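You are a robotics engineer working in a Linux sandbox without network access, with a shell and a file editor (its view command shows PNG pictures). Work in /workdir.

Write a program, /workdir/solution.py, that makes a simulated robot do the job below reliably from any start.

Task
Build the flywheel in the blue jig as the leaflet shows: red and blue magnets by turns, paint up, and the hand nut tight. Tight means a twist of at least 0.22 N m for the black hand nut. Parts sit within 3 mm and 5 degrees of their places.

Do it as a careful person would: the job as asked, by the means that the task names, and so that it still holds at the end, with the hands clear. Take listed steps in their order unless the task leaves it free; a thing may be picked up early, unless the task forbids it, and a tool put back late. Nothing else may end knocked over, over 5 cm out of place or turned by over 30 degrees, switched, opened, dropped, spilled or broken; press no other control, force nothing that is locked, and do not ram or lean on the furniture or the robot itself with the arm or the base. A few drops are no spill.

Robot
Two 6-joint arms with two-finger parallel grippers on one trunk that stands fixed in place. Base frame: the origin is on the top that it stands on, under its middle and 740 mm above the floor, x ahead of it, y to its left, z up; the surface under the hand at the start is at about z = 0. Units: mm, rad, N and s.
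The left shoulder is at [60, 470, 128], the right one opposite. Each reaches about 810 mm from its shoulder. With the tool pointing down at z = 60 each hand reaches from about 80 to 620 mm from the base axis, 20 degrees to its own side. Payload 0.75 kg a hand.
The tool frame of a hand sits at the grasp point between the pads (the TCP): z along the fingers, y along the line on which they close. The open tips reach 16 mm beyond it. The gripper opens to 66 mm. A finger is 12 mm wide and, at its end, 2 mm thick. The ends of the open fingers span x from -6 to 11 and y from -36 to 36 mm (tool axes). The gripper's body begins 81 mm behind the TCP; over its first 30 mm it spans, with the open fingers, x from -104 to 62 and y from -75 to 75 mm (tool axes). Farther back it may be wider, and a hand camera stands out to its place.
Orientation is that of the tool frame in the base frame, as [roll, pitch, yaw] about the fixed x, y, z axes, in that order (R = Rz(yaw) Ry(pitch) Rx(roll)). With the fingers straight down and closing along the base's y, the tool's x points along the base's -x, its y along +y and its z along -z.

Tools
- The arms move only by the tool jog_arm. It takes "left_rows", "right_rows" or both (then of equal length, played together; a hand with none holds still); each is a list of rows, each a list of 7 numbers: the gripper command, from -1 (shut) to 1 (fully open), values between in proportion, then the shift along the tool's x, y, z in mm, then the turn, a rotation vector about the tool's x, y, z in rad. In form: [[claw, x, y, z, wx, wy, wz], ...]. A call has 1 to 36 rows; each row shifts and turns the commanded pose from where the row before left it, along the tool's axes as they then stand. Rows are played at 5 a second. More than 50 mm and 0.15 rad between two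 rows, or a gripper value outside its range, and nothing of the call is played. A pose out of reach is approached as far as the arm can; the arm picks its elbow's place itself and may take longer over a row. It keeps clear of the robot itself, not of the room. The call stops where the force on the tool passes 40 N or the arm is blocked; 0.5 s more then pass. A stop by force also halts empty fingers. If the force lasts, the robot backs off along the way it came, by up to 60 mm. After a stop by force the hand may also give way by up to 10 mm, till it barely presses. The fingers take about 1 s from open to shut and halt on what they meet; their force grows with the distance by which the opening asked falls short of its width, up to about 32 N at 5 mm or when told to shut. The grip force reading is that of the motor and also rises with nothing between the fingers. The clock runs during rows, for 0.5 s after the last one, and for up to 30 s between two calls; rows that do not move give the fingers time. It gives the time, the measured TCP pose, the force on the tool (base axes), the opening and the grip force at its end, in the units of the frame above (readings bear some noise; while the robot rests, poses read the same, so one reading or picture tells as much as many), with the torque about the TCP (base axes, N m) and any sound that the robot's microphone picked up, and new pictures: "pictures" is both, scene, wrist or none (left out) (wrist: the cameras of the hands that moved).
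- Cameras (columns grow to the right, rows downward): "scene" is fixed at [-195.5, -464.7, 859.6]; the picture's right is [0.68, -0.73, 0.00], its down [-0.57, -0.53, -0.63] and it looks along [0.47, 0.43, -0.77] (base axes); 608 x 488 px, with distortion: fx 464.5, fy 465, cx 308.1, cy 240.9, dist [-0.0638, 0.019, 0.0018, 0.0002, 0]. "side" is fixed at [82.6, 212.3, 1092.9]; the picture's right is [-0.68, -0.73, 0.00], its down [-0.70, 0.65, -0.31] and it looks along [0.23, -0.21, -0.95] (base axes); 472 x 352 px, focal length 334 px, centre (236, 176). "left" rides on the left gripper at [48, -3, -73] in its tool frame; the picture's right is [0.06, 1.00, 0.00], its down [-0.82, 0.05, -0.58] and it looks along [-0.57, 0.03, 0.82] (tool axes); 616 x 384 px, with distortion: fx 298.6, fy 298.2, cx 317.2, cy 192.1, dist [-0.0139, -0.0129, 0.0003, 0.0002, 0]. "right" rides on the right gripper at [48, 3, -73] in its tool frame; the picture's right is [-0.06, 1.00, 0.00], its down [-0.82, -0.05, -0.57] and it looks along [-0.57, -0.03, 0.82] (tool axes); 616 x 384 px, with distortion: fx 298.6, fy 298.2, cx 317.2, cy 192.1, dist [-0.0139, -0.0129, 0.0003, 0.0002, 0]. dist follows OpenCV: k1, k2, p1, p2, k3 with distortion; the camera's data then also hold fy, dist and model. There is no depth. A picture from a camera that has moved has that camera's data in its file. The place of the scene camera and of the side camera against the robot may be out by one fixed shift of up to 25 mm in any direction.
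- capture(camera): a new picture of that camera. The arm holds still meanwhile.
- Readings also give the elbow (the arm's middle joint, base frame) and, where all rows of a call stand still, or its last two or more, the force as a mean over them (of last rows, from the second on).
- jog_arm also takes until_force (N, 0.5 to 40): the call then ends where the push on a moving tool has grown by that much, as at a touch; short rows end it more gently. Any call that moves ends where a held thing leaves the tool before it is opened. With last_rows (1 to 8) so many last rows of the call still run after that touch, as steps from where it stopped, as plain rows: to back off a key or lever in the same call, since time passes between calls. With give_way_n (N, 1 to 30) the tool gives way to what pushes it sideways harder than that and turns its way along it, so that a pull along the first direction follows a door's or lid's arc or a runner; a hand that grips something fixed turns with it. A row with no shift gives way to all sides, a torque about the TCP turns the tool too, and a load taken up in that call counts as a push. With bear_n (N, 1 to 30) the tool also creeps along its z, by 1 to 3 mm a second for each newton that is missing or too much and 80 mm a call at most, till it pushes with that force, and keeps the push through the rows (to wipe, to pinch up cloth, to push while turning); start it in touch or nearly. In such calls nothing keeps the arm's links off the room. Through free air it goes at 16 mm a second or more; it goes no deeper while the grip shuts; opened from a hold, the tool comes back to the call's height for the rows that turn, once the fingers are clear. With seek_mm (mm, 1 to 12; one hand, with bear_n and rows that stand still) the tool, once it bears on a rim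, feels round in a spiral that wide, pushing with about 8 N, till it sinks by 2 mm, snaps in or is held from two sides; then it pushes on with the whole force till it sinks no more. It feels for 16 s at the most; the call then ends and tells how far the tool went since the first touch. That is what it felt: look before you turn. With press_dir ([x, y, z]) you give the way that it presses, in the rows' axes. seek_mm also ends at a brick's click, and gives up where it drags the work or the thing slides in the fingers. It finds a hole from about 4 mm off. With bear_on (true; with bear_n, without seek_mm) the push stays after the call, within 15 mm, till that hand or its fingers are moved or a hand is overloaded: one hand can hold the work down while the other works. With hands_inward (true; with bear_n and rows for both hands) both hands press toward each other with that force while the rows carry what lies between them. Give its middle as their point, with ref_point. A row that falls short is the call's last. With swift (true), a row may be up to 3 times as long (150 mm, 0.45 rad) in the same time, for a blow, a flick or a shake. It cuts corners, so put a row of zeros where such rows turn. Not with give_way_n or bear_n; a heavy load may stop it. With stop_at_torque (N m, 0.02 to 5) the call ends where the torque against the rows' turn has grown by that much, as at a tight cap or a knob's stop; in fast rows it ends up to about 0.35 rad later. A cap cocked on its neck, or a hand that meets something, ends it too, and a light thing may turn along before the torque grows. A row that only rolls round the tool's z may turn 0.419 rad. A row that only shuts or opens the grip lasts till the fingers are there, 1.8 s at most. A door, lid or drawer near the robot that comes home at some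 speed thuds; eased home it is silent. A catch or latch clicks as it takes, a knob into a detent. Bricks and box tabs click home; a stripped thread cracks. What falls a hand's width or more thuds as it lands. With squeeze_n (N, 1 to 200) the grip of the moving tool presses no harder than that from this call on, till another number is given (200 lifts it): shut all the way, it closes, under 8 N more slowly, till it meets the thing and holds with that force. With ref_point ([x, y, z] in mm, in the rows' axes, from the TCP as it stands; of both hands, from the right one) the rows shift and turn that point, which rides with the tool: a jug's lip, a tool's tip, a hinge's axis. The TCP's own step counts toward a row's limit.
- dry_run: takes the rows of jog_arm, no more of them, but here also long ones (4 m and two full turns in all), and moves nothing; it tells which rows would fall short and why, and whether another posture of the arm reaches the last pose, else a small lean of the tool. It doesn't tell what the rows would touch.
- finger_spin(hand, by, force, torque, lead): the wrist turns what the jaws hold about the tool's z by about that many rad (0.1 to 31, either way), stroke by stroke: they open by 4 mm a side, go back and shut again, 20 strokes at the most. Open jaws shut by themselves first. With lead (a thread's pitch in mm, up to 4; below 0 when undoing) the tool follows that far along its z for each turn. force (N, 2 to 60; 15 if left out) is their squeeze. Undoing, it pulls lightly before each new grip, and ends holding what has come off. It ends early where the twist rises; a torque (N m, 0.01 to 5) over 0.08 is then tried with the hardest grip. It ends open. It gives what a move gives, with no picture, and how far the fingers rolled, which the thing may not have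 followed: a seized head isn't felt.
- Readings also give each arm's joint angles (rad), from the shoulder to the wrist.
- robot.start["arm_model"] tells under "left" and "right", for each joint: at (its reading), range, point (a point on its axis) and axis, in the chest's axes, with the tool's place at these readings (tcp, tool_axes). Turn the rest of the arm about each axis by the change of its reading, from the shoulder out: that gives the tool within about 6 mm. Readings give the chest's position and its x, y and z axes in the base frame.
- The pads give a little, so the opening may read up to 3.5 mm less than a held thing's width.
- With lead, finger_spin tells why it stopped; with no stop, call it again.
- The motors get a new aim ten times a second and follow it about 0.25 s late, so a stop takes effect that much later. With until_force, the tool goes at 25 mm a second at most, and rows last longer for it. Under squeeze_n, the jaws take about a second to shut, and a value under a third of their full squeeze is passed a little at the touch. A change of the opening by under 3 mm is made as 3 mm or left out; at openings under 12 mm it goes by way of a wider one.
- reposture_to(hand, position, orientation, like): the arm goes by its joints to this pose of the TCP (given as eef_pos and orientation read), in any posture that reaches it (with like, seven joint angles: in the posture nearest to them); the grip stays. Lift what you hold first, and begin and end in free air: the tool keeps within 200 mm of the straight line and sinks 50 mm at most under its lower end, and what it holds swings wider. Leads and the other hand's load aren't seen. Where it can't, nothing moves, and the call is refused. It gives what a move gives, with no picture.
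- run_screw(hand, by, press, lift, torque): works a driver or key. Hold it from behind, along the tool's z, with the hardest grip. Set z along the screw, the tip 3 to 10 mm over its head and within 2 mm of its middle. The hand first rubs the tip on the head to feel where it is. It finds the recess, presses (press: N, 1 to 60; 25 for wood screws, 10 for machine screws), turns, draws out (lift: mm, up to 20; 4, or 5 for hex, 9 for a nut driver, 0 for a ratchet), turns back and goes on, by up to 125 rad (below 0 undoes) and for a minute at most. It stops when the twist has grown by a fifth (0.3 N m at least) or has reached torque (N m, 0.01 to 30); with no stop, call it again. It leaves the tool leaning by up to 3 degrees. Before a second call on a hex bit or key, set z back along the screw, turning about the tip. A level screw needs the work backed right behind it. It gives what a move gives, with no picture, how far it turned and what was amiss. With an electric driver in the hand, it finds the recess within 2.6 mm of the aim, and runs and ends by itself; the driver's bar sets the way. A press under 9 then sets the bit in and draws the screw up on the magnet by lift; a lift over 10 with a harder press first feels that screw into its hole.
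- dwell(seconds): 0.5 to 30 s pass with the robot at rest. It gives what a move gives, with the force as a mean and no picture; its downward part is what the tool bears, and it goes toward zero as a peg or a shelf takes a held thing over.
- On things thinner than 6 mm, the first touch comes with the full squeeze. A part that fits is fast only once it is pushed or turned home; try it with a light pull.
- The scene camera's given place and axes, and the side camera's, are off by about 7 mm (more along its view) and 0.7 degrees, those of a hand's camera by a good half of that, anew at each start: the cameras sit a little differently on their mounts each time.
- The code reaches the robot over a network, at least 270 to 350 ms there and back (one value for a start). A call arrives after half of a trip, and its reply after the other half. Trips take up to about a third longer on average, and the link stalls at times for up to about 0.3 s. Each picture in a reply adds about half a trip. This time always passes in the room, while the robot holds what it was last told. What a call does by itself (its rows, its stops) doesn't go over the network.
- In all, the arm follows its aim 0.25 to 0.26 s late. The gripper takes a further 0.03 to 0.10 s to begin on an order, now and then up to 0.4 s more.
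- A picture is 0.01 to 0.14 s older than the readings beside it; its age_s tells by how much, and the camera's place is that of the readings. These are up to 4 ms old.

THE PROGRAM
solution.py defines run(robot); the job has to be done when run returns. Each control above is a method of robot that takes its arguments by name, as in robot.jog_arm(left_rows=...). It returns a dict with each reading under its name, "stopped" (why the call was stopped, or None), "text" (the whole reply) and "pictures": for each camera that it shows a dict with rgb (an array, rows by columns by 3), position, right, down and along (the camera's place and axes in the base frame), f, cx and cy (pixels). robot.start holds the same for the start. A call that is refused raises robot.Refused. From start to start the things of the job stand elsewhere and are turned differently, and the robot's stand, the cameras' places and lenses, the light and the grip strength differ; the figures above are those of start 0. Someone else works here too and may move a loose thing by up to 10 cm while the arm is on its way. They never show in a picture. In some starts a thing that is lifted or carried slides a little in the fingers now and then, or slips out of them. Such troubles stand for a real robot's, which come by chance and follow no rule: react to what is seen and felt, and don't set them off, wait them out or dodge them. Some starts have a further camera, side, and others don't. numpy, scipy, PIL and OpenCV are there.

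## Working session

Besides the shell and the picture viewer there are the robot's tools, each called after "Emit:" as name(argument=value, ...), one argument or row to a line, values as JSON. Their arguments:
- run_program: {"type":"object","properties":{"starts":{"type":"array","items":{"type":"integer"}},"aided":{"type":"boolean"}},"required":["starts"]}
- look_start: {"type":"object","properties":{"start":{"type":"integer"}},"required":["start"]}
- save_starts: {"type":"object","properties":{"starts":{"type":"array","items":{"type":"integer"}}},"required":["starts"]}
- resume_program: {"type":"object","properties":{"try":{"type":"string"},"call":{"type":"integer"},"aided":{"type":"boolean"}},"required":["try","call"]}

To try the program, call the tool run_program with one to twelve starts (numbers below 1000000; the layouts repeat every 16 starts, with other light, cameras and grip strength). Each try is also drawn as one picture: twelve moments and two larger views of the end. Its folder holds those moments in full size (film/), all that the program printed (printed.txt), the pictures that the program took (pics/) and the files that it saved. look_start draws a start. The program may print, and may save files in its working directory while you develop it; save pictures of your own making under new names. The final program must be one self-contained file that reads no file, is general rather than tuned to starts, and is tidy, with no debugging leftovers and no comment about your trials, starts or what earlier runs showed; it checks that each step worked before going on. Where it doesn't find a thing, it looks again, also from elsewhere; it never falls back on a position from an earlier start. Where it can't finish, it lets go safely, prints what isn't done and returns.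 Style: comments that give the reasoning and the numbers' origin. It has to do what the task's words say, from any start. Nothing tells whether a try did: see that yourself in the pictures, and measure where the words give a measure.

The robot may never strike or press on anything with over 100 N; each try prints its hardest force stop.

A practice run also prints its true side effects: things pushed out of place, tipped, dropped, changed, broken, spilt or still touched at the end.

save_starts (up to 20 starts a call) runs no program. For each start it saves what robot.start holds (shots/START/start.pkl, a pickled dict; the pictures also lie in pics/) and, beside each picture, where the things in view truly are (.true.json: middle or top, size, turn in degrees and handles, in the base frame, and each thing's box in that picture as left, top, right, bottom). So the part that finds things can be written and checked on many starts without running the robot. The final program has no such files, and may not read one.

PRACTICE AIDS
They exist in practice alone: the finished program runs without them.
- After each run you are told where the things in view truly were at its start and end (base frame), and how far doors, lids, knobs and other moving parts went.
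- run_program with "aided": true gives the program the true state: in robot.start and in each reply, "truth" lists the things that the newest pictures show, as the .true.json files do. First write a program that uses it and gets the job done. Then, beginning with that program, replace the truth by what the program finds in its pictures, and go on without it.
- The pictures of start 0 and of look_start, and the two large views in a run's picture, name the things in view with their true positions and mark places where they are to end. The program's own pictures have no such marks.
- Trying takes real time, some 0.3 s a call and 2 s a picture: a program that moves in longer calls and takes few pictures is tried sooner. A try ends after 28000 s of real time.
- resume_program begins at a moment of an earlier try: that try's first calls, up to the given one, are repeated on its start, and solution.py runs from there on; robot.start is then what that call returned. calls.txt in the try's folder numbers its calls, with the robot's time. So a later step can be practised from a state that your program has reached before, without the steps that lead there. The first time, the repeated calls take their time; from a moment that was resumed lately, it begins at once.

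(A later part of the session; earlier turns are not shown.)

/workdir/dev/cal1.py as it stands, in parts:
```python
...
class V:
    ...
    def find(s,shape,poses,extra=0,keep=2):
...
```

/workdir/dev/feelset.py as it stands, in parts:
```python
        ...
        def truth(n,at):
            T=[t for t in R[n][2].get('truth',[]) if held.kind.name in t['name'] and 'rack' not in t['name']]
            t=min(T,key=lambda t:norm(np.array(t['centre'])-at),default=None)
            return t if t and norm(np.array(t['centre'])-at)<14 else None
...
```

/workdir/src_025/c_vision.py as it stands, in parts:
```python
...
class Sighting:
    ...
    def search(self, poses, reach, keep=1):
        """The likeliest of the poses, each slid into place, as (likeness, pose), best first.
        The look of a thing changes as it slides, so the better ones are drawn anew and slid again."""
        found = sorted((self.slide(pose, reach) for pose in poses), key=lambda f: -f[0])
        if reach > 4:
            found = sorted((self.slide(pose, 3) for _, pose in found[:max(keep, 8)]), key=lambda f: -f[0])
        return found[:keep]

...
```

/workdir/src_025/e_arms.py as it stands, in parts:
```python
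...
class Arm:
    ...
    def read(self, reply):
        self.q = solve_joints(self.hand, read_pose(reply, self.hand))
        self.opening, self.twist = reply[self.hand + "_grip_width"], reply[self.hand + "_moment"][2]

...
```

```bash
cd /workdir; cat src/g_bench.py
```

```text
# ------------------------------------------------------------------- bench

def post(radius, height):
    return Shape([tube(0, radius, 0, height)], [arc(radius, z, step=radius / 3) for z in (0, height)])


# The robot's own feet, and the pole in its middle.
ROBOT_PARTS = [(post(52, 110), np.eye(4)), (post(35, 500), np.eye(4))] + [
    (shape, shift(*at[:2])) for at in SHOULDER.values() for shape in (post(108, 14), post(72, 130))]
# The parts lie within this box round the jig. Beyond it are the wall and other people's benches.
AREA = np.array([[-330, -540], [390, 500]])
WALLS = Shape([block(415, 999, -999, 999, 0, 999), block(250, 999, -999, -640, 0, 400)])


def peaks(image, least):
    """Pixel positions of the local maxima over `least`, highest first."""
    rows, columns = np.nonzero((image >= cv2.dilate(image, np.ones((7, 7)))) & (image > least))
    return np.c_[columns, rows][np.argsort(-image[rows, columns])]


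def blobs(picture, evidence, radius, least=25):
    """Where the evidence gathers in patches the size of a thing with this radius (mm), on the table."""
    scale = picture.focal[0] / norm(picture.ground(picture.centre, 0) - picture.pose[:3, 3]).clip(120, 1200)
    step = int(1 + radius * scale / 12)
    small = cv2.resize(evidence, None, fx=1 / step, fy=1 / step, interpolation=cv2.INTER_AREA).astype(np.float32)
    return (peaks(cv2.GaussianBlur(small, (0, 0), .6 * radius * scale / step), least) + .5) * step - .5


class Bench:
    """Where everything is, as far as it has been seen."""

    def __init__(self, calibration):
        self.calibration = calibration
        self.fixtures = {}  # shapes by name; the calibration keeps their places
        self.leaflet = None
        self.loose, self.seated = [], []
        self.doubtful = {name: [] for name in KINDS}  # finds that came next in the survey
        self.mistaken = []  # parts that a closer look didn't bear out
        self.strictness = dict.fromkeys(KINDS, 1.)  # the share of a kind's least mark that a closer look has to give

    def jig(self):
        return self.calibration.place("jig")

    def assembly(self, but=None):
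        return [(JIG, np.eye(4))] + [(part.kind.shape, part.pose) for part in self.seated if part is not but]

    def built(self, but=None):
        """The jig with all that is in it, in the base frame."""
        return [(shape, self.jig() @ pose) for shape, pose in self.assembly(but)]

    def has(self, name):
        return any(part.kind.name == name for part in self.seated)

    def guide(self, step):
        return next((part for part in self.seated if part.kind.name == step.guide), None)

    def offset(self, step):
        """How far the part that guides a step's parts, and with it their seats, is from where the leaflet has it."""
        guide = self.guide(step)
        return guide.pose @ inverse(guide.seat) if guide else np.eye(4)

    def free_seats(self, step):
        """The step's free seats, in each turn that fits."""
        taken = [part.seat for part in self.seated if part.kind.name == step.name]
        free = [seat for seat in step.seats if all(norm((seat - other)[:3, 3]) > 1 for other in taken)]
        free = free[:max(DEV_LIMITS.get(step.name, 99) - len(taken), 0)]  #DEV
        return (np.reshape(free, (-1, 1, 4, 4)) @ turns(KINDS[step.name].symmetry)).reshape(-1, 4, 4)

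    @contextmanager
    def without(self, part):
        """The bench as it will be once that part has been taken."""
        loose, self.loose = self.loose, [other for other in self.loose if other is not part]
        yield
        self.loose = loose

    def racks(self):
        return [(shape, self.calibration.place(name)) for name, shape in self.fixtures.items() if name != "jig"]

    def furniture(self):
        """What never holds a part. Until the leaflet is found it is taken to stand as near as it can."""
        if "jig" not in self.fixtures:
            return ROBOT_PARTS
        return ROBOT_PARTS + [(LEAFLET, self.jig() @ shift(190) if self.leaflet is None else self.leaflet)]

    def strewn(self, but=None):
        return [(part.kind.shape, part.pose) for part in self.loose if part is not but]

    def obstacles(self, but=None):
        found = self.furniture() + self.racks() + self.strewn(but)
        if "jig" in self.fixtures:
            found += self.built(but) + [(WALLS, self.jig())]
        return found

    def screens(self, point, but=None):
        """What may hide a thing at this point."""
        return [(shape, pose) for shape, pose in self.obstacles(but)
                if norm(apply(pose, shape.middle) - point) < shape.radius + 50 and shape is not WALLS]

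    def hidden(self, points, eye, but=None):
        """Which of the points something hides from the eye."""
        hidden = np.zeros(len(points), bool)
        for shape, pose in self.obstacles(but):
            back = inverse(pose)
            hidden |= shape.hides(apply(back, points), apply(back, eye))
        return hidden

    def holds(self, point):
        local = apply(inverse(self.jig()), point)[:2]
        return (AREA[0] < local).all() and (local < AREA[1]).all()

    def tops(self, points):
        """How high the jig, what is in it or a rack stands under each of these points."""
        heights = np.arange(1, 75)
        columns = (points[:, None] * (1, 1, 0) + np.outer(heights - .5, UP)).reshape(-1, 3)
        solid = np.zeros(len(columns), bool)
        for shape, pose in self.built() + self.racks():
            if norm((points - apply(pose, shape.middle))[:, :2]).min() < shape.bound:
                solid |= shape.distance(apply(inverse(pose), columns)) < 0
        return (solid.reshape(len(points), -1) * heights).max(1)

    def floors(self, point, thin):
        """The heights at which a part could rest near this point. A thin one stands in
        a rack's slot, which is as deep as the rack's flanges are high."""
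        around = point + grid([-7, 0, 7], [-7, 0, 7], [0])
        tops = self.tops(around)
        for shape, pose in self.racks() * thin:
            tops[shape.distance(apply(inverse(pose), around * (1, 1, 0) + UP)) < 0] = FLANGE_TOP
        return np.unique(tops)

    def sight(self, view, name, screens=(), but=None):
        """Fits a fixed thing, the jig with all that is in it, where the calibration expects it."""
        shape, pose = self.fixtures[name], self.calibration.place(name)
        sighting = view.update().sighting(self.assembly(but) if name == "jig" else shape, screens)
        doubt = 2 * view.doubt(apply(pose, shape.middle), name) + spread(1, .7, .2, .3)
        rough = doubt[2] > 5
        poses = [shift(z=h * doubt[2]) @ pose @ rot(2, a * doubt[5]) for h, a in grid(*[(-.7, 0, .7) if rough else [0]] * 2)]
        fits = [sighting.refine(start, doubt, pose, COARSE if rough else FINE)
                for _, start in sighting.search(poses, 1.3 * norm(doubt[:2 + rough]), keep=2)]
        return sighting, max(fits, key=lambda fit: fit.support)

    def measure(self, view, name):
        """Takes a fixed thing into the calibration if it shows well in the view."""
        if view.update().share(self.fixtures[name], self.calibration.place(name)) < .4:
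            return False
        sighting, fit = self.sight(view, name)
        log("  measure", name, view.hand, "%.2f %.2f" % (fit.support, fit.seen))  #DEV
        if fit.support < .6 or fit.seen < .4:
            return False
        self.calibration.add(view.hand, view.q, sighting, fit, name)
        self.calibration.solve(2)
        return True

    def spot_jig(self, picture):
        """The jig's pose in a picture from any camera, as (support, pose). Of the two ways
        round that it looks alike, it stands with its key toward the worker."""
        sighting, best = Sighting(picture, picture.pose, JIG), (0, None)
        for uv in blobs(picture, picture.colour("blue") * picture.free, 80)[:4]:
            point = picture.ground(uv, PLATE_TOP)
            pose = sighting.search(shift(*point[:2]) @ rot(2, -np.pi / 2) @ turns(30, np.pi), 80)[0][1]
            fit = sighting.refine(pose, spread(20, 20, 3, 4), tolerances=COARSE)
            if fit.seen > .55 and fit.support > best[0] and 100 < point[0] < 550 and abs(point[1]) < 400:
                best = fit.support, shift(*fit.pose[:2, 3]) @ rot(2, heading(fit.pose))
        picture.forget()
        return best

    def add_fixture(self, name, shape, pose):
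        self.fixtures[name] = shape
        self.calibration.add_place(name, pose)

    def find_leaflet(self, views):
        """The leaflet stands somewhere behind the jig, facing the worker. Its distance is told by its size,
        not by the table's height. That is good to about 4 mm, so it is taken to stand that much nearer."""
        middle, fits = self.jig() @ shift(210), []
        poses = [middle @ shift(0, y) @ rot(2, a * DEG) for y, a in grid([-70, 0, 70], range(-10, 11, 2))]
        for view in views:
            if view.update().share(LEAFLET, middle) > .3:
                sighting = view.sighting(LEAFLET)
                rough = sighting.search(poses, 60)[0][1]
                near = [rough @ shift(z=z) @ rot(2, a * DEG) for z, a in grid([-16, -8, 0, 8, 16], [-2, 0, 2])]
                fits.append(sighting.best(near, 35, spread(20, 10, 1, 3), keep=2))
                view.picture.forget()
        fit = max(fits, key=lambda f: f.mark, default=None)
        if fit and fit.mark > .2:
            x, y, z = fit.pose[:3, 3]
            self.leaflet = shift(x - z * np.tan(LEAFLET_LEAN) - 4, y) @ rot(2, heading(fit.pose))

    def spot_rack(self, views, shape):
        """The best fit of a rack in these views. The racks are cream and screwed down square to the jig."""
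        fits = [Fit(None)]
        for view in views:
            picture, sighting = view.update().picture, view.sighting(shape)
            for uv in blobs(picture, picture.colour("cream") * self.table(view), shape.radius * .7, 15)[:3]:
                point = picture.ground(uv, RACK_TOP)
                if self.holds(point) and all(rack.distance(apply(inverse(at), point)) > 10 for rack, at in self.racks()):
                    likeness, pose = sighting.search([shift(*point[:2]) @ rot(2, heading(self.jig()))], 60)[0]
                    fits.append(sighting.refine(pose, spread(3, 2, .5, 2)))
                    fits[-1].likeness = likeness * min(fits[-1].seen / .7, 1) ** .5
            picture.forget()
        return max(fits, key=lambda fit: fit.mark)

    def table(self, view):
        """The pixels that show the table and the racks, and whatever hasn't been found on them."""
        return view.picture.beside(self.furniture() + self.strewn() + self.built())

    def unexplained(self, view, but=None):
        """The same with the jig, but without the edges and screws that are known to be there."""
        picture = view.picture
        if ("unexplained", but) not in picture.maps:
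            mask = picture.maps["unexplained", but] = picture.beside(self.furniture() + self.strewn(but))
            for shape, pose in self.racks() + [(JIG, self.jig())]:
                for screw in shape.screws:
                    picture.cover(apply(inverse(picture.pose) @ pose, arc(4.5, screw[2], *screw[:2])[:, :3]), mask, 1)
            for members, pose in self.racks() + [(self.assembly(), self.jig())]:
                edges = carried(pose, view.sighting(members).edges(pose))
                ends = picture.project(edges[:, None, :3] + edges[:, None, 3:] * [[-3.5], [3.5]])
                cv2.polylines(mask, list(ends[picture.inside(ends, -20).all(1)].round().astype(np.int32)), False, 0, 4)
        return picture.maps["unexplained", but]

    def credit(self, view, kind, pose, but=None):
        """How much a part's likeness counts. A rivet mirrors what is round it, so it has no colour and a faint outline, which
        counts only where unexplained edges are denser on it than round it: by 0.15 to 0.5, against under 0.1 for look-alikes."""
        if kind.name != "rivet":
            return 1.
        picture, mask = view.picture, self.unexplained(view, but)
        corners, edges = apply(inverse(picture.pose) @ pose, kind.shape.corners), picture.clear_edges()
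        beyond = np.ones((3, *mask.shape), np.uint8)
        for area, margin in zip(beyond, (1.5, 2.5, 9)):
            picture.cover(corners, area, round(margin * picture.focal[0] / max(corners[0, 2], 50)))
        within, around = beyond[0] == 0, (beyond[1] > beyond[2]) & (mask > 0)
        excess = (edges[within] * mask[within]).sum() / (within.sum() + 1) - edges[around].sum() / (around.sum() + 20)
        return np.interp(excess, (.05, .19), (.1, 1.1))

    def hints(self, view, kind, thorough):
        """Places at which this view may show a part of the kind. A thorough search includes the jig."""
        picture, shape, table = view.picture, kind.shape, self.table(view)
        radius, height = norm(shape.corners[:, :2]).max(), shape.middle[2]
        if kind.large and not kind.tint:  # a smooth, pale ring gives no hint, so every place is tried
            points = apply(self.jig(), grid(*(np.arange(*ends, radius) for ends in AREA.T), [height]))
            points = list(points[picture.sees(points)])
        else:
            evidence = picture.colour(kind.tint) * table if kind.tint else picture.clutter(self.unexplained(view) * table)
            points = [picture.ground(uv, height) for uv in blobs(picture, evidence, radius, 8 if kind.large else 20)[:10]]
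        if thorough and view.share(JIG, self.jig()) > .2:
            for uv in blobs(picture, picture.clutter(self.unexplained(view) * (1 - table)), radius, 12)[:8]:
                ray = np.array([picture.ground(uv, z) for z in range(74, 0, -2)])
                points.append(ray[np.argmax(ray[:, 2] < self.tops(ray) + 6)])
        return [p for p in points if self.holds(p) and norm(p - picture.pose[:3, 3]) < 520]

    def standings(self, kind, point, attitude):
        """For each floor near the point, poses that cover the ways a part may look there, upright or in that attitude."""
        looks = kind.looks(5, attitude)
        return [shift(*point[:2], z) @ looks for z in self.floors(point, attitude is None and kind.racked)]

    def possible(self, kind, pose, but=None):
        """Whether there is room for a part of the kind, and something to rest on. This tells
        a small part from the stud, a screw, the corner of another part or a drawing in the leaflet."""
        corners = apply(pose, kind.shape.corners)
        if kind.large:
            solid = self.furniture() + self.built() + self.racks()
            return all(shape.distance(apply(inverse(at), corners)).min() > -6 for shape, at in solid)
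        core, gap = apply(pose, kind.shape.core), corners[:, 2].min()
        taken, sure = np.zeros(len(core), bool), [(p.kind.shape, p.pose) for p in self.loose if p is not but and p.likeness > .45]
        for shape, at in self.furniture() + self.built() + self.racks() + sure:
            if norm(apply(at, shape.middle) - core[0]) < shape.bound + 50:
                local = apply(inverse(at), core)
                taken |= (shape.distance(local) < 0) & (shape.hollows.distance(local) > 0 if shape.hollows else True)
                taken |= (norm(local[:, None] - shape.screws) < 5).any(1)
                gap = min(gap, shape.distance(apply(inverse(at), corners)).min())
        log("     overlap %.2f gap %.1f" % (taken.mean(), gap), level=2)  #DEV
        self.dev = taken.mean(), gap  #DEV
        return taken.mean() < .17 and gap < 4

    def candidates(self, view, kind, thorough=False):
        """What looks like a part of the kind in this view, as (likeness, pose, view). A thorough search includes tumbled ones."""
        shape, found = kind.shape, []
        for point in self.hints(view.update(), kind, thorough):
            sighting = view.sighting(shape, self.screens(point))
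            for attitude in (None, *kind.tumbled * thorough):
                likeness, pose = sighting.search(np.vstack(self.standings(kind, point, attitude)), .6 * shape.radius + 4)[0]
                if likeness > .12 and self.possible(kind, pose):
                    found.append((likeness * (1 if attitude is None else .9) * self.credit(view, kind, pose) ** .5, pose, view))
        view.picture.forget()
        return found

    def judge(self, kind, candidates, views):
        """The candidates as parts, the likeliest first. Each is judged by all the views
        that have a free sight of it, since stains and shadows fit in few."""
        shape, parts = kind.shape, []
        for likeness, pose, source in sorted(candidates, key=lambda f: -f[0])[:40]:
            point = apply(pose, shape.middle)
            done = parts + [part for part in self.mistaken + self.loose if part.kind is kind]
            if any(norm((part.middle() - point)[:2]) < .6 * shape.radius + 4 for part in done):
                continue
            screens, marks = self.screens(point), [.3]
            for view in views:
                sighting = view.sighting(shape, screens)
                near = norm(point - sighting.eye) < 520
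                if view is source or near and view.share(shape, pose) > .9 and len(sighting.edges(pose)) > 15:
                    mark, slid = sighting.slide(pose, 3 + 2 * norm((view.doubt(point) + source.doubt(point))[:3]))
                    marks.append(mark * self.credit(view, kind, slid) ** .5)
            parts.append(Part(kind, pose, (np.mean(marks) + likeness) / 2))
        for view in views:
            view.picture.forget()
        return [part for part in sorted(parts, key=lambda p: -p.likeness) if part.likeness > .22]

    def scan(self, views, kind, wanted):
        """Takes the likeliest parts of the kind in these views into the list of loose ones."""
        parts = self.judge(kind, [found for view in views for found in self.candidates(view, kind)], views)
        self.loose += parts[:wanted]
        self.doubtful[kind.name] = parts[wanted:2 * wanted + 1]
```

```bash
cd /workdir; awk '$1>=221 && $1<=226' runs/025_start196/out.txt | grep -v "overlap\|truth" | cut -c1-170; echo; awk '$1>=58 && $1<=70' runs/025_start201/out.txt | grep -v "overlap\|   fit" | cut -c1-190; cat src/e_arms.py
```

```text
221 745 ~     move 32 miss [1.2 -0.6 1.3|0.2 -0.3 -0.1] dq [-1.5 -7.1 10.1 -2.9 -7.5  3.7] way [ 1. -1.  1. -1. -1.  1.] w 5.1
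221 745 ~     searched 0.73 29 vs 0.73 28 [0.3 0.0 -0.7|-0.1 0.2 -0.2]
221 745    feel 0.73 1.00 [0.2 0.0 -0.4|-0.1 0.2 -0.2] 
221 745    jig 0.63 0.66 [-0.0 -0.1 -0.4|-0.3 -0.3 -0.1]
221 745    guide 0.67 0.72 [0.2 0.1 0.1|-0.0 -0.0 0.1]
221 745    over [-0.4 -0.5 44.3|0.6 0.2 1.9]
222 748 ~     move 5 miss [0.5 0.1 3.7|0.4 -0.3 0.1] dq [-0.1 -7.9  3.5 -2.1 -3.6 -0. ] way [ 1. -1.  1. -1. -1.  1.] w 5.1
222 748 ~     searched 0.69 26 vs 0.69 26 [0.1 0.0 -0.1|0.0 0.0 0.0]
222 748    feel 0.69 1.00 [0.0 0.0 0.1|0.0 0.1 0.0] 
222 748    jig 0.61 0.63 [0.0 0.0 -0.4|-0.2 -0.3 -0.1]
222 748    guide 0.66 0.59 [0.1 0.2 0.1|0.0 0.0 0.2]
222 748    over [0.8 0.2 38.0|0.2 -0.1 -0.1]
223 750 ~     move 5 miss [-0.4 0.1 -1.0|0.3 -0.0 0.0] dq [  0.2  -6.   14.6   1.2 -12.1   4. ] way [ 1. -1.  1.  0. -1.  1.] w 5.1
223 750 ~     searched 0.75 26 vs 0.75 25 [0.2 -0.1 -0.5|0.5 0.2 0.2]
223 750    feel 0.75 1.00 [-0.0 -0.1 -0.1|0.4 -0.1 0.1] 
223 750    depth 23.1 [0.1 0.3 23.1|-0.1 0.1 -0.2]
223 750    room 5.8
224 752 ~     move 4 miss [-0.5 -0.3 -3.4|-0.3 0.1 -0.1] dq [ 0.6  6.4 -1.3  0.2  2.3  2.4] way [ 0.  1.  1. -1. -1.  1.] w 5.1
224 752    sink to 16.0
224 752 ~     searched 0.75 19 vs 0.74 18 [0.3 0.0 -0.6|0.0 0.3 -0.0]
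224 752    feel 0.74 1.00 [0.0 -0.0 -0.0|0.1 -0.0 -0.1] 
224 752    depth 12.7 [-0.5 0.7 12.6|0.1 0.5 -0.1]
225 754 ~     move 2 miss [-0.9 0.5 -1.5|0.0 0.0 0.1] dq [ 1.8  0.6  3.7  0.1 -3.9  2. ] way [ 0.  0. -1.  0.  1. -1.] w 5.1

58 270 ~     move 5 miss [-0.0 1.9 4.4|0.5 0.1 -0.1] dq [-0.4 -2.2 -8.8  5.6  2.9 -0.4] way [ 1.  1.  1. -1. -1.  1.] w 40.9
58 270    at [ 0.03 -2.01 -4.28]
59 271 ~     move 3 miss [-0.1 0.3 -1.0|-0.2 0.1 -0.0] dq [ 0.6  5.7 -8.4 -0.8  6.3  0.9] way [ 0.  1.  1. -1. -1.  0.] w 40.9
59 271    at [-0.15 -0.13  1.03]
60 272    grip 30.1 of 31.0
61 275 ~       truth flywheel hub [308.0, 126.0, 41.0] yaw -71.0 tilt 0
61 275 ~     move 6 miss [0.8 1.0 0.7|0.1 -0.1 -0.4] dq [  0.3   4.6 -10.6  -2.9   3.9   8. ] way [ 0. -1. -1.  1.  1. -1.] w 30.1
61 275 ~     searched 0.58 45 vs 0.58 45 [0.4 0.1 -0.1|0.3 0.1 -0.1]
61 275    feel 0.58 1.00 [0.4 0.1 -0.1|0.3 0.1 -0.1] *
61 275    deliver ('cost 0.9', '(0.0 0.0 34.0 t0.0 h0.0)')
62 280 ~       truth flywheel hub [321.0, -89.0, 110.0] yaw -91.0 tilt 0
62 280 ~     move 19 miss [0.3 0.7 2.9|0.4 -0.1 0.0] dq [-1.  -4.5 -2.7  3.9  0.1 -3.3] way [-1.  1.  1. -1. -1.  1.] w 30.1
62 280    feel 0.60 1.00 [0.1 -0.0 -0.2|-0.2 -0.3 0.3] 
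62 280    jig 0.81 0.64 [-0.8 0.2 0.2|0.3 0.1 0.2]
62 280    over [1.1 0.5 64.8|-0.1 0.1 -0.5]
63 282 ~       truth flywheel hub [320.0, -89.0, 75.0] yaw -90.0 tilt 1
63 282 ~     move 6 miss [0.0 1.7 0.8|0.5 -0.1 0.3] dq [ 0.5 -1.   0.2  3.9 -7.8 -5.5] way [ 0.  1.  1. -1. -1.  1.] w 30.1
63 282    feel 0.65 1.00 [-0.0 -0.0 0.1|0.1 0.0 -0.2] 
63 282    jig 0.73 0.47 [-0.8 0.7 0.4|0.2 0.3 0.3]
63 282    over [-0.1 1.5 29.4|0.6 -0.3 0.4]
64 285 ~       truth flywheel hub [320.0, -90.0, 46.0] yaw -91.0 tilt 0
64 285 trouble: the arm stopped: stopped in row 5 (right hand): the held thing left the tool; the commanded pose is now the measured one
64 285 TROUBLE the arm stopped: stopped in row 5 (right hand): the held thing left the tool; the commanded pose is now the measured one
66 288 trouble: the arm stopped: stopped in row 5 (right hand): the force on the tool passed its limit at 53 N (the readings are from after the stop); the commanded pose is now the measured 
66 288 TROUBLE the arm stopped: stopped in row 5 (right hand): the force on the tool passed its limit at 53 N (the readings are from after the stop); the commanded pose is now the measured o
68 291 ~     move 5 miss [-0.6 -0.6 -4.8|-0.1 0.2 0.3] dq [ -1.4   4.9   9.4   4.3 -10.9  -7.6] way [ 0. -1. -1.  1.  1. -1.] w 15.4
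69 297 ~     move 22 miss [1.8 -0.2 0.4|0.1 -0.4 0.1] dq [-1.5  0.6 -2.9 -3.  -2.4 -3.9] way [-1.  1. -1.  1.  1.  1.] w 66.0
69 297    jig 0.78 0.79 [-0.4 0.2 -0.9|-0.3 -0.2 -0.2]
69 297    check seated 0.31 = 0.36 0.86, 1.00 [0.3 -0.0 0.2|0.4 0.3 -1.4] proud 0.30 = 0.36 0.85 [0.3 -0.1 0.3|0.6 0.5 -1.4]
69 297 PART rivet 0.68 (194.0 -304.0 -0.0 t0.0 h0.0) ('right', 0.0)
70 301 ~       truth steel rivet [178.0, -219.0, 4.0] yaw 175.0 tilt 80
70 301 ~     move 17 miss [1.3 2.3 0.2|0.3 -0.5 -0.1] dq [  6.    1.   -1.7  -2.8 -10.8   7.5] way [ 1. -1.  1. -1. -1.  1.] w 66.0
70 301 SEARCH rivet [ 193.95 -304.01   11.  ] 120


# -------------------------------------------------------------------- arms

class Trouble(Exception):
    """Something didn't work out, and may be tried again."""
    def __init__(self, text):  #DEV
        super().__init__(text)  #DEV
        log("trouble:", text)  #DEV


class Defeat(Exception):
    """There is nothing left to try."""


def read_pose(reply, hand):
    pose = shift(*reply[hand + "_eef_pos"])
    pose[:3, :3] = Rotation.from_euler("xyz", reply[hand + "_orientation"]).as_matrix()
    return pose


class Arm:
    """One arm's readings and commands.

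    Each joint is a spring with friction. It sags under the weight on it, and it trails its command by a
    play against the way that it moves, so the commands lead by both. Rows are steps from a commanded pose
    that the robot doesn't tell; a Kalman filter keeps track of it by where the moves end."""

    # Fitted to several hundred moves with and without a load; in rad, or in rad per N m.
    PLAY, PLAY_RATE, DROOP, GIVE, SCATTER = 1e-3 * np.array([
        [2.4, 2.5, 0, 2.5, 4.5, 2.6],  # half the play ...
        [0, 1.4, 1.6, 0, 0, 0],  # ... and how it grows with the torque
        [0, 2.4, 1.8, 0, 0, 0],  # sag under the arm's own weight, which the robot mostly makes up for
        [17, 4.3, 4, 25, 18, 80],  # sag under a load
        [.8, 1.5, 2.5, .8, 1.8, 1.2]])  # what is left unexplained after a slow move
    SMALLEST = 5e-4  # a joint that is this near its goal (rad) is better left alone
    # A row's limits are 50 mm and 0.15 rad, or 0.419 rad where it only rolls.
    ROW_SHIFT, ROW_TURN, ROW_ROLL = 48, .145, .4

    def __init__(self, hand, reply):
        self.hand, self.asked, self.load = hand, FULL_OPENING, []
        self.read(reply)
        self.start_anew()

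    def read(self, reply):
        self.q = solve_joints(self.hand, read_pose(reply, self.hand))
        self.opening, self.twist = reply[self.hand + "_grip_width"], reply[self.hand + "_moment"][2]

    def yielding(self, q):
        """Each joint's sag and half its play."""
        own, load = weight_torques(self.hand, q), weight_torques(self.hand, q, self.load)
        return self.DROOP * own + self.GIVE * load, self.PLAY + self.PLAY_RATE * abs(own + load)

    def start_anew(self):
        """At the start and after a stop, all that is known is that each joint rests within its play."""
        sag, play = self.yielding(self.q)
        J = jacobian(self.hand, self.q) * (play + 2e-3)
        self.sent, self.doubt = forward(self.hand, self.q - sag), J @ J.T

    def timed(self, path, pace):
        """The path's joints row by row, at up to `pace` mm a row. The arm slows for corners, which it
        would else cut, and comes to rest gently so that it doesn't run on."""
        poses = forward(self.hand, path)
        steps = difference(poses[:-1], poses[1:])
        # Turns of the tool and of the arm's heavy joints count as lengths, too.
        lengths = np.max([norm(steps[:, :3]), 340 * norm(steps[:, 3:]), 250 * abs(np.diff(path, axis=0))[:, :3].max(1)], 0)
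        way, moving = np.r_[0, np.cumsum(lengths)], norm(steps[:, :3]) > .05
        directions = unit(steps[moving, :3])
        corners = way[:-1][moving][1:][(directions[1:] * directions[:-1]).sum(1) < .7]
        along = np.linspace(0, way[-1] + 1e-6, 200)
        squares = [25 + 30 * along, 4 + 10 * along[::-1], *(64 + 30 * abs(along - corner) for corner in corners)]
        times = np.cumsum(along[1] / np.minimum(np.sqrt(np.min(squares, 0)), pace))
        at = np.interp(np.linspace(times[0], times[-1], int(times[-1]) + 2), times, along)
        return np.array([np.interp(at, way, joint) for joint in path.T]).T

    def steps(self, path, pace):
        """The rows' shifts and turns that take the joints' readings along the path. The first row only takes
        up the play. A joint that needn't move is held in the middle of its play, where it exerts no force."""
        targets = self.timed(np.vstack([self.q, path]), pace)
        away = abs(targets - self.q) > self.SMALLEST
        targets = np.where(away.any(0), targets, self.q)
        self.before, self.way = self.q, np.sign(targets - self.q)[away.argmax(0), range(6)]
        poses = [self.sent]
        for before, target, sag, play in zip([self.q, *targets], targets, *self.yielding(targets)):
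            self.way = np.clip(self.way + (target - before) / self.SMALLEST, -1, 1)
            command = target - sag + self.way * play
            command[2] = max(command[2], ELBOW_OFFSET + .05)
            step = difference(poses[-1], forward(self.hand, command))
            pieces = int(max(norm(step[:3]) / self.ROW_SHIFT, norm(step[3:]) / self.ROW_TURN)) + 1
            poses += [nudged(poses[-1], step * (k + 1) / pieces) for k in range(pieces)]
        poses = np.array(poses)
        self.goal = targets[-1]  #DEV
        # A turn that the command is out by becomes a shift over the way, and the model errs anew in a new posture.
        lever, J = np.eye(6), jacobian(self.hand, targets[-1]) * self.SCATTER
        lever[:3, 3:] = np.cross(poses[-1, :3, 3] - poses[0, :3, 3], np.eye(3))
        self.doubt = lever @ self.doubt @ lever.T + J @ J.T * min(.1 + 2 * abs(targets - self.q).max(), 1)
        self.sent = poses[-1]
        return difference(np.eye(4), inverse(poses[:-1]) @ poses[1:])

    def learn(self, pace):
        """Takes in where a move ended that touched nothing. Only a joint at the end of its play tells
        anything, and after a fast move it may have run on."""
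        moved = self.q - self.before
        way = np.where(self.way == 0, np.sign(moved) * (abs(moved) > 2 * self.SMALLEST), self.way)
        sag, play = self.yielding(self.q)
        scatter = self.SCATTER * (1 + pace / 40) + .03 * (1 - abs(way))
        H = np.linalg.inv(jacobian(self.hand, self.q))
        gain = self.doubt @ H.T @ np.linalg.inv(H @ self.doubt @ H.T + np.diag(scatter ** 2))
        self.sent = nudged(self.sent, gain @ (self.q - sag + way * play - solve_joints(self.hand, self.sent)))
        self.doubt = self.doubt - gain @ H @ self.doubt


class View:
    """A hand camera's picture with the readings that go with it."""

    def __init__(self, calibration, arm, data):
        self.calibration, self.hand, self.q, self.opening = calibration, arm.hand, arm.q, arm.opening
        self.data, self.picture = data, Picture(data)
        self.mount = calibration.mount(self.hand)
        for corners in finger_hulls(self.opening):
            self.picture.cover(apply(inverse(self.mount), corners))
        self.update()

    def update(self):
        """Places the camera by the calibration as it now stands."""
        self.tool = self.calibration.tool(self.hand, self.q)
        self.picture.pose = self.tool @ self.calibration.mount(self.hand)
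        return self

    def sighting(self, members, screens=()):
        return Sighting(self.picture, self.picture.pose, members, screens)

    def in_hand(self, shape, screens):
        screens = [(finger_shape(self.opening), np.eye(4))] + [(s, inverse(self.tool) @ pose) for s, pose in screens]
        return Sighting(self.picture, self.mount, shape, screens, held=True)

    def share(self, shape, pose):
        """How much of the shape's edges would lie in the free part of the picture."""
        return self.picture.sees(apply(pose, shape.edges[:, :3])).mean()

    def doubt(self, point, name=None):
        """How far off the calibration may put a thing seen at this point."""
        return self.calibration.doubt(self.hand, self.q, apply(inverse(self.picture.pose), point), name)


class Rig:
    """The robot, moved in true poses."""

    def __init__(self, robot):
        self.robot, start = robot, robot.start
        self.arms = {hand: Arm(hand, start) for hand in SIDE}
        self.calibration = Calibration({hand: inverse(read_pose(start, hand)) @ Picture(start["pictures"][hand]).pose
                                        for hand in SIDE})
        self.view = None

    def place_camera(self, hand, data):
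        """Finds where the camera sits from the open fingers in its picture; it is most off along its view."""
        mount = self.calibration.nominal[hand]
        sighting = Sighting(Picture(data), mount, finger_shape(self.arms[hand].opening), held=True)
        found = sighting.search([shift(*mount[:3, 2] * k) for k in range(-24, 25, 2)], 14, keep=3)
        fit = max((sighting.refine(pose, spread(6, 6, .5, .5), np.eye(4), COARSE[2:]) for _, pose in found),
                  key=lambda f: f.support)
        if fit.support > .8:
            self.calibration.add_fingers(hand, sighting, fit)
            self.calibration.solve(3)
        return fit.support > .8

    def tool(self, hand):
        return self.calibration.tool(hand, self.arms[hand].q)

    def take_in(self, hand, reply):
        for arm in self.arms.values():
            arm.read(reply)
        if hand in (reply.get("pictures") or {}):
            if self.view:
                self.view.picture.forget()
            self.view = View(self.calibration, self.arms[hand], reply["pictures"][hand])

    def send(self, hand, steps, look=False, **stops):
        """Plays these steps with the grip as last asked for. Returns whether one of the given stops ended them."""
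        arm = self.arms[hand]
        rows = np.c_[np.full(len(steps), np.clip(2 * arm.asked / FULL_OPENING - 1, -1, 1)), steps].tolist()
        for first in range(0, len(rows), 36):
            shown = {"pictures": "wrist"} if look and first + 36 >= len(rows) else {}
            try:
                reply = self.robot.jog_arm(**{hand + "_rows": rows[first:first + 36]}, **shown, **stops)
            except self.robot.Refused as refusal:
                arm.start_anew()
                raise Trouble(f"a move was refused: {refusal}") from None
            self.take_in(hand, reply)
            if reply["stopped"]:
                arm.start_anew()
                if stops and "torque" in reply["stopped"]:
                    return True
                raise Trouble(f"the arm stopped: {reply['stopped']}")
            # A wrist that is wound up by a twist is also reported as short of its aim.
            if "out of reach" in reply["text"] and norm(steps[:, :3]).sum() > 3:
                arm.start_anew()
                raise Trouble("the arm fell short")
        return False

    def follow(self, hand, path, pace, opening=None, look=False, touching=False):
        """Moves along a path of joint readings. `touching`: the hand or its load may meet something."""
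        arm = self.arms[hand]
        arm.asked = arm.asked if opening is None else opening
        # The arm follows 0.25 s late and a picture is up to 0.14 s old, so give both a row to come to rest.
        rows = np.vstack([arm.steps(path, pace), np.zeros((int(look), 6))])
        self.send(hand, rows, look)
        log("    move", len(rows), "miss", pose_text(difference(forward(hand, arm.goal), forward(hand, arm.q))), "dq", ((arm.q - arm.goal) * 1e3).round(1), "way", arm.way.round(1), "w", arm.opening, level=2)  #DEV
        if not touching:
            arm.learn(pace)

    def straight(self, hand, poses, pace, **options):
        """Moves the tool in straight lines through these poses."""
        poses = [self.tool(hand), *np.reshape(poses, (-1, 4, 4))]
        tools = [nudged(a, difference(a, b) * k / 6) for a, b in zip(poses, poses[1:]) for k in range(1, 7)]
        path = self.calibration.joints(hand, np.array(tools))
        if joint_margin(path[-1]) < -.05 or abs(np.diff(path, axis=0)).max() > 1:
            raise Trouble("a pose is out of reach")
        self.follow(hand, path, pace, **options)

    def roll(self, hand, angle, lead=0., pace=1., look=False, **stops):
        """Turns the last joint alone, at that share of its full pace, and follows a thread of that lead (mm a turn)."""
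        arm, count = self.arms[hand], int(abs(angle) / (pace * Arm.ROW_ROLL)) + 1
        step = np.array([0, 0, lead / (2 * np.pi), 0, 0, 1]) * angle
        arm.sent = arm.sent @ shift(z=step[2]) @ rot(2, angle)
        return self.send(hand, np.vstack([np.tile(step / count, (count, 1)), np.zeros(6)]), look, **stops)

    def grip(self, hand, opening, look=False):
        """Moves the fingers alone and returns the opening that they come to."""
        self.arms[hand].asked = opening
        self.send(hand, np.zeros((1, 6)), look)
        return self.arms[hand].opening

    def look(self, hand):
        self.grip(hand, self.arms[hand].asked, look=True)
        return self.view
```

```bash
cd /workdir/dev; cat > swings.py <<'E'
import glob,re,sys
for f in sorted(glob.glob('/workdir/runs/02[2-5]*/out.txt')):
    L=open(f).read().splitlines(); kind=None; truth={}; lastgrip=-9; prev=''
    for i,l in enumerate(L):
        w=l.split()
        if not w or not w[0].isdigit(): continue
        c=int(w[0])
        m=re.search(r'PART (\w+(?: magnet)?)',l)
        if m: kind=m.group(1)
        m=re.search(r'truth (.*?) \[(.*?)\] yaw (\S+) tilt (\S+)',l)
        if m and kind and kind in m.group(1): truth[c]=truth.get(c,[])+[(m.group(2).replace('.0',''),m.group(4))]
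        if ' grip ' in l: lastgrip=c
        if ' feel ' in l and l.rstrip().endswith('*'):
            v=[float(x) for x in re.findall(r'-?\d+\.\d+',l[l.index('['):])]
            big=max(map(abs,v[3:]))>5 or max(map(abs,v[:3]))>2.2
            if big and kind in sys.argv[1:]:
                nxt=next((x for x in L[i+1:i+6] if re.search('over|depth|deliver|put down',x)),'')
                print(f.split('/')[-2][1:].replace('_start',':'),c,kind[:4],'pick' if c-lastgrip==1 else '    ',l[l.index('feel')+5:-2],'|',prev[prev.find('searched')+9:prev.find('[')] if 'searched' in prev else '','T',truth.get(c,[('','')])[0][1],'|',' '.join(nxt.split()[2:])[:44])
        prev=l
E
python3 swings.py rivet "red magnet" "blue magnet" nut
```

```text
22:112 115 rive      0.76 1.00 [1.6 -0.4 -1.1|2.3 9.9 -1.6] | 0.76 24 vs 0.60 18  T 7 | depth 18.6 [1.0 -0.8 18.0|-2.5 9.0 0.8]
22:112 117 rive      0.77 1.00 [0.9 -0.1 -0.2|0.6 7.3 -0.4] | 0.77 25 vs 0.61 19  T 7 | over [-1.6 -1.9 21.9|-4.4 5.8 -0.3]
22:114 73 rive pick 0.50 1.00 [1.7 1.8 2.9|0.4 17.2 -0.9] | 0.50 11 vs 0.36 4  T 80 | deliver None
22:114 75 rive      0.67 1.00 [-2.5 -2.0 -0.2|-0.1 -18.9 0.4] | 0.67 20 vs 0.31 0  T 62 | put down [0.0 0.0 0.5|0.1 0.3 -0.3]
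22:117 161 rive pick 0.79 1.00 [-0.4 -0.7 0.8|2.4 -3.4 -5.3] | 0.83 30 vs 0.79 29  T 80 | deliver ('cost 3.3', 'spot (95.7 -104.8 0.0 
22:121 83 rive      0.78 1.00 [-2.1 -0.3 -1.7|0.2 -13.2 0.1] | 0.78 17 vs 0.51 8  T 5 | depth 10.2 [2.6 4.7 9.4|12.7 -3.5 -0.7]
22:121 84 rive      0.76 1.00 [-2.2 -0.4 -1.6|0.3 -13.5 0.1] | 0.76 17 vs 0.53 9  T 5 | depth 7.0 [2.6 4.9 6.2|13.0 -3.8 -0.6]
22:121 87 rive      0.77 1.00 [-1.7 -0.0 -1.6|0.0 -10.7 -0.1] | 0.77 17 vs 0.52 8  T 3 | depth 10.7 [1.5 4.1 10.0|10.4 -2.6 -0.1]
22:121 88 rive      0.76 1.00 [-2.0 -0.0 -1.4|-0.4 -12.0 -0.3] | 0.76 16 vs 0.48 6  T 3 | depth 7.8 [1.7 5.0 7.1|11.8 -2.6 0.0]
22:127 284 blue pick 0.73 1.00 [1.0 0.1 -2.3|1.9 -2.1 -1.4] | 0.82 23 vs 0.73 19  T 1 | deliver ('cost 0.8', '(34.2 34.2 35.5 t0.0 h
23:130 70 rive      0.63 1.00 [0.1 -0.2 0.8|0.9 -13.4 0.3] | 0.63 11 vs 0.19 -4  T 3 | depth 9.7 [4.4 0.6 8.9|2.4 -13.5 -0.7]
23:130 71 rive      0.77 1.00 [-0.3 -0.2 -0.1|0.0 -17.5 0.0] | 0.77 13 vs 0.21 -3  T 6 | depth 8.8 [5.5 1.1 8.0|4.4 -17.1 -0.7]
23:130 72 rive      0.62 1.00 [3.9 0.5 -0.4|-3.4 5.3 0.6] | 0.62 17 vs 0.23 -4  T 8 | over [-0.2 -4.6 23.2|-5.2 2.9 -0.5]
23:130 73 rive      0.67 1.00 [-1.7 -0.3 -0.7|1.6 -13.6 0.3] | 0.67 17 vs 0.36 3  T 13 | over [-0.3 4.2 21.1|13.3 -1.3 0.0]
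23:134 112 rive      0.83 1.00 [1.3 0.1 -0.4|-0.3 8.4 0.1] | 0.83 23 vs 0.73 16  T 8 | depth 6.5 [-2.2 0.5 5.9|2.5 7.8 0.5]
24:147 225 red       0.71 1.00 [-0.4 -0.3 -2.1|-0.4 -7.9 0.9] | 0.71 22 vs 0.65 12  T 2 | depth 29.9 [-0.8 2.0 27.7|7.7 0.0 -1.3]
24:147 227 red       0.72 1.00 [-0.4 -0.1 -2.1|-0.4 -8.5 0.6] | 0.72 23 vs 0.63 11  T 2 | depth 28.7 [-0.3 3.2 26.3|8.6 0.3 -0.8]
24:148 485 nut      0.74 1.00 [-1.2 -0.0 3.5|0.0 0.3 0.0] | 0.74 39 vs 0.51 19  T  | put down [0.3 0.1 -1.9|0.1 0.1 -0.1]
25:194 252 blue      0.68 1.00 [-0.8 0.1 -0.8|-1.0 -6.5 -0.7] | 0.68 19 vs 0.47 11  T  | depth 25.3 [-0.2 4.7 23.2|7.4 0.6 1.6]
25:194 258 blue      0.65 1.00 [-1.9 0.2 -1.2|0.1 -12.0 -0.5] | 0.65 14 vs 0.42 8  T  | depth 29.7 [0.0 5.1 26.3|12.1 -0.0 0.8]
25:194 262 blue      0.69 1.00 [-2.2 -0.0 -2.1|0.8 -17.0 -1.1] | 0.69 17 vs 0.46 9  T  | depth 26.0 [-0.5 6.0 21.1|17.4 -0.4 2.2]
25:194 263 blue      0.61 1.00 [-2.2 -0.1 -1.3|0.8 -19.9 0.5] | 0.61 14 vs 0.35 3  T  | over [4.0 4.9 35.6|13.9 -14.1 -0.6]
25:194 309 blue pick 0.54 1.00 [1.1 4.1 0.7|1.4 0.0 -2.2] | 0.54 14 vs 0.29 -1  T 90 | deliver ('cost 2.8', 'spot (163.6 -140.4 0.0
25:194 368 blue      0.57 1.00 [-5.4 0.0 -1.4|0.5 -39.6 0.9] | 0.57 16 vs 0.44 10  T 1 | over [-7.6 10.2 40.2|27.0 28.9 -0.9]
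25:195 98 rive      0.87 1.00 [-4.0 -0.1 3.5|0.6 -10.0 0.4] | 0.87 19 vs 0.49 9  T 1 | over [5.3 2.5 18.7|4.5 -9.0 0.0]
25:198 94 rive      0.71 1.00 [-2.8 0.1 -0.5|0.1 -13.1 0.1] | 0.71 15 vs 0.51 8  T 1 | depth 14.2 [1.6 5.9 13.4|13.0 -3.5 0.5]
25:198 96 rive      0.70 1.00 [-2.7 -0.1 -0.6|0.5 -13.3 0.4] | 0.70 14 vs 0.50 7  T 1 | depth 14.2 [2.0 5.2 13.4|12.7 -4.2 -0.1]
25:198 98 rive      0.71 1.00 [-2.7 -0.1 -0.5|0.5 -13.4 0.4] | 0.71 15 vs 0.53 9  T  | depth 14.1 [2.1 5.7 13.3|12.8 -4.2 -0.3]
25:199 408 nut      0.78 1.00 [0.1 -0.0 3.9|0.0 1.2 0.1] | 0.78 46 vs 0.41 11  T  | put down [1.0 2.4 1.5|0.3 -0.3 -0.0]
25:201 292 blue      0.64 1.00 [-0.3 -0.0 0.8|2.2 -12.7 -0.4] | 0.64 15 vs 0.44 8  T 0 | depth 19.5 [-0.2 -3.2 15.8|-13.1 1.9 0.5]
25:205 183 red       0.77 1.00 [0.9 0.1 -1.5|0.0 -5.6 0.0] | 0.77 21 vs 0.64 14  T 2 | depth 27.8 [-1.5 -2.9 25.9|-6.8 0.6 0.0]
25:206 148 rive      0.67 1.00 [-4.7 -0.4 2.5|0.8 -15.1 0.4] | 0.67 13 vs 0.42 7  T 1 | over [5.7 -3.0 33.8|-7.8 -12.6 -0.5]
25:206 155 rive      0.63 1.00 [6.6 0.2 -1.3|-0.3 33.4 0.1] | 0.63 20 vs 0.45 5  T 32 | depth 17.6 [2.7 -7.7 16.8|-29.4 -16.1 -0.8]
25:206 156 rive      0.57 1.00 [7.9 0.1 -1.6|0.2 48.1 -0.1] | 0.57 15 vs 0.35 2  T 47 | depth 16.9 [2.7 -7.3 15.8|-41.9 -23.5 -0.6]
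25:206 157 rive      0.75 1.00 [7.9 0.1 -2.4|0.1 46.8 -0.0] | 0.75 24 vs 0.36 2  T 47 | over [-8.8 6.1 32.1|23.8 40.5 -0.0]
25:207 64 rive      0.76 1.00 [0.7 -0.5 -1.2|2.8 6.5 -1.9] | 0.76 23 vs 0.53 14  T 6 | depth 16.7 [-1.5 -1.7 16.2|-4.7 5.2 1.2]
```

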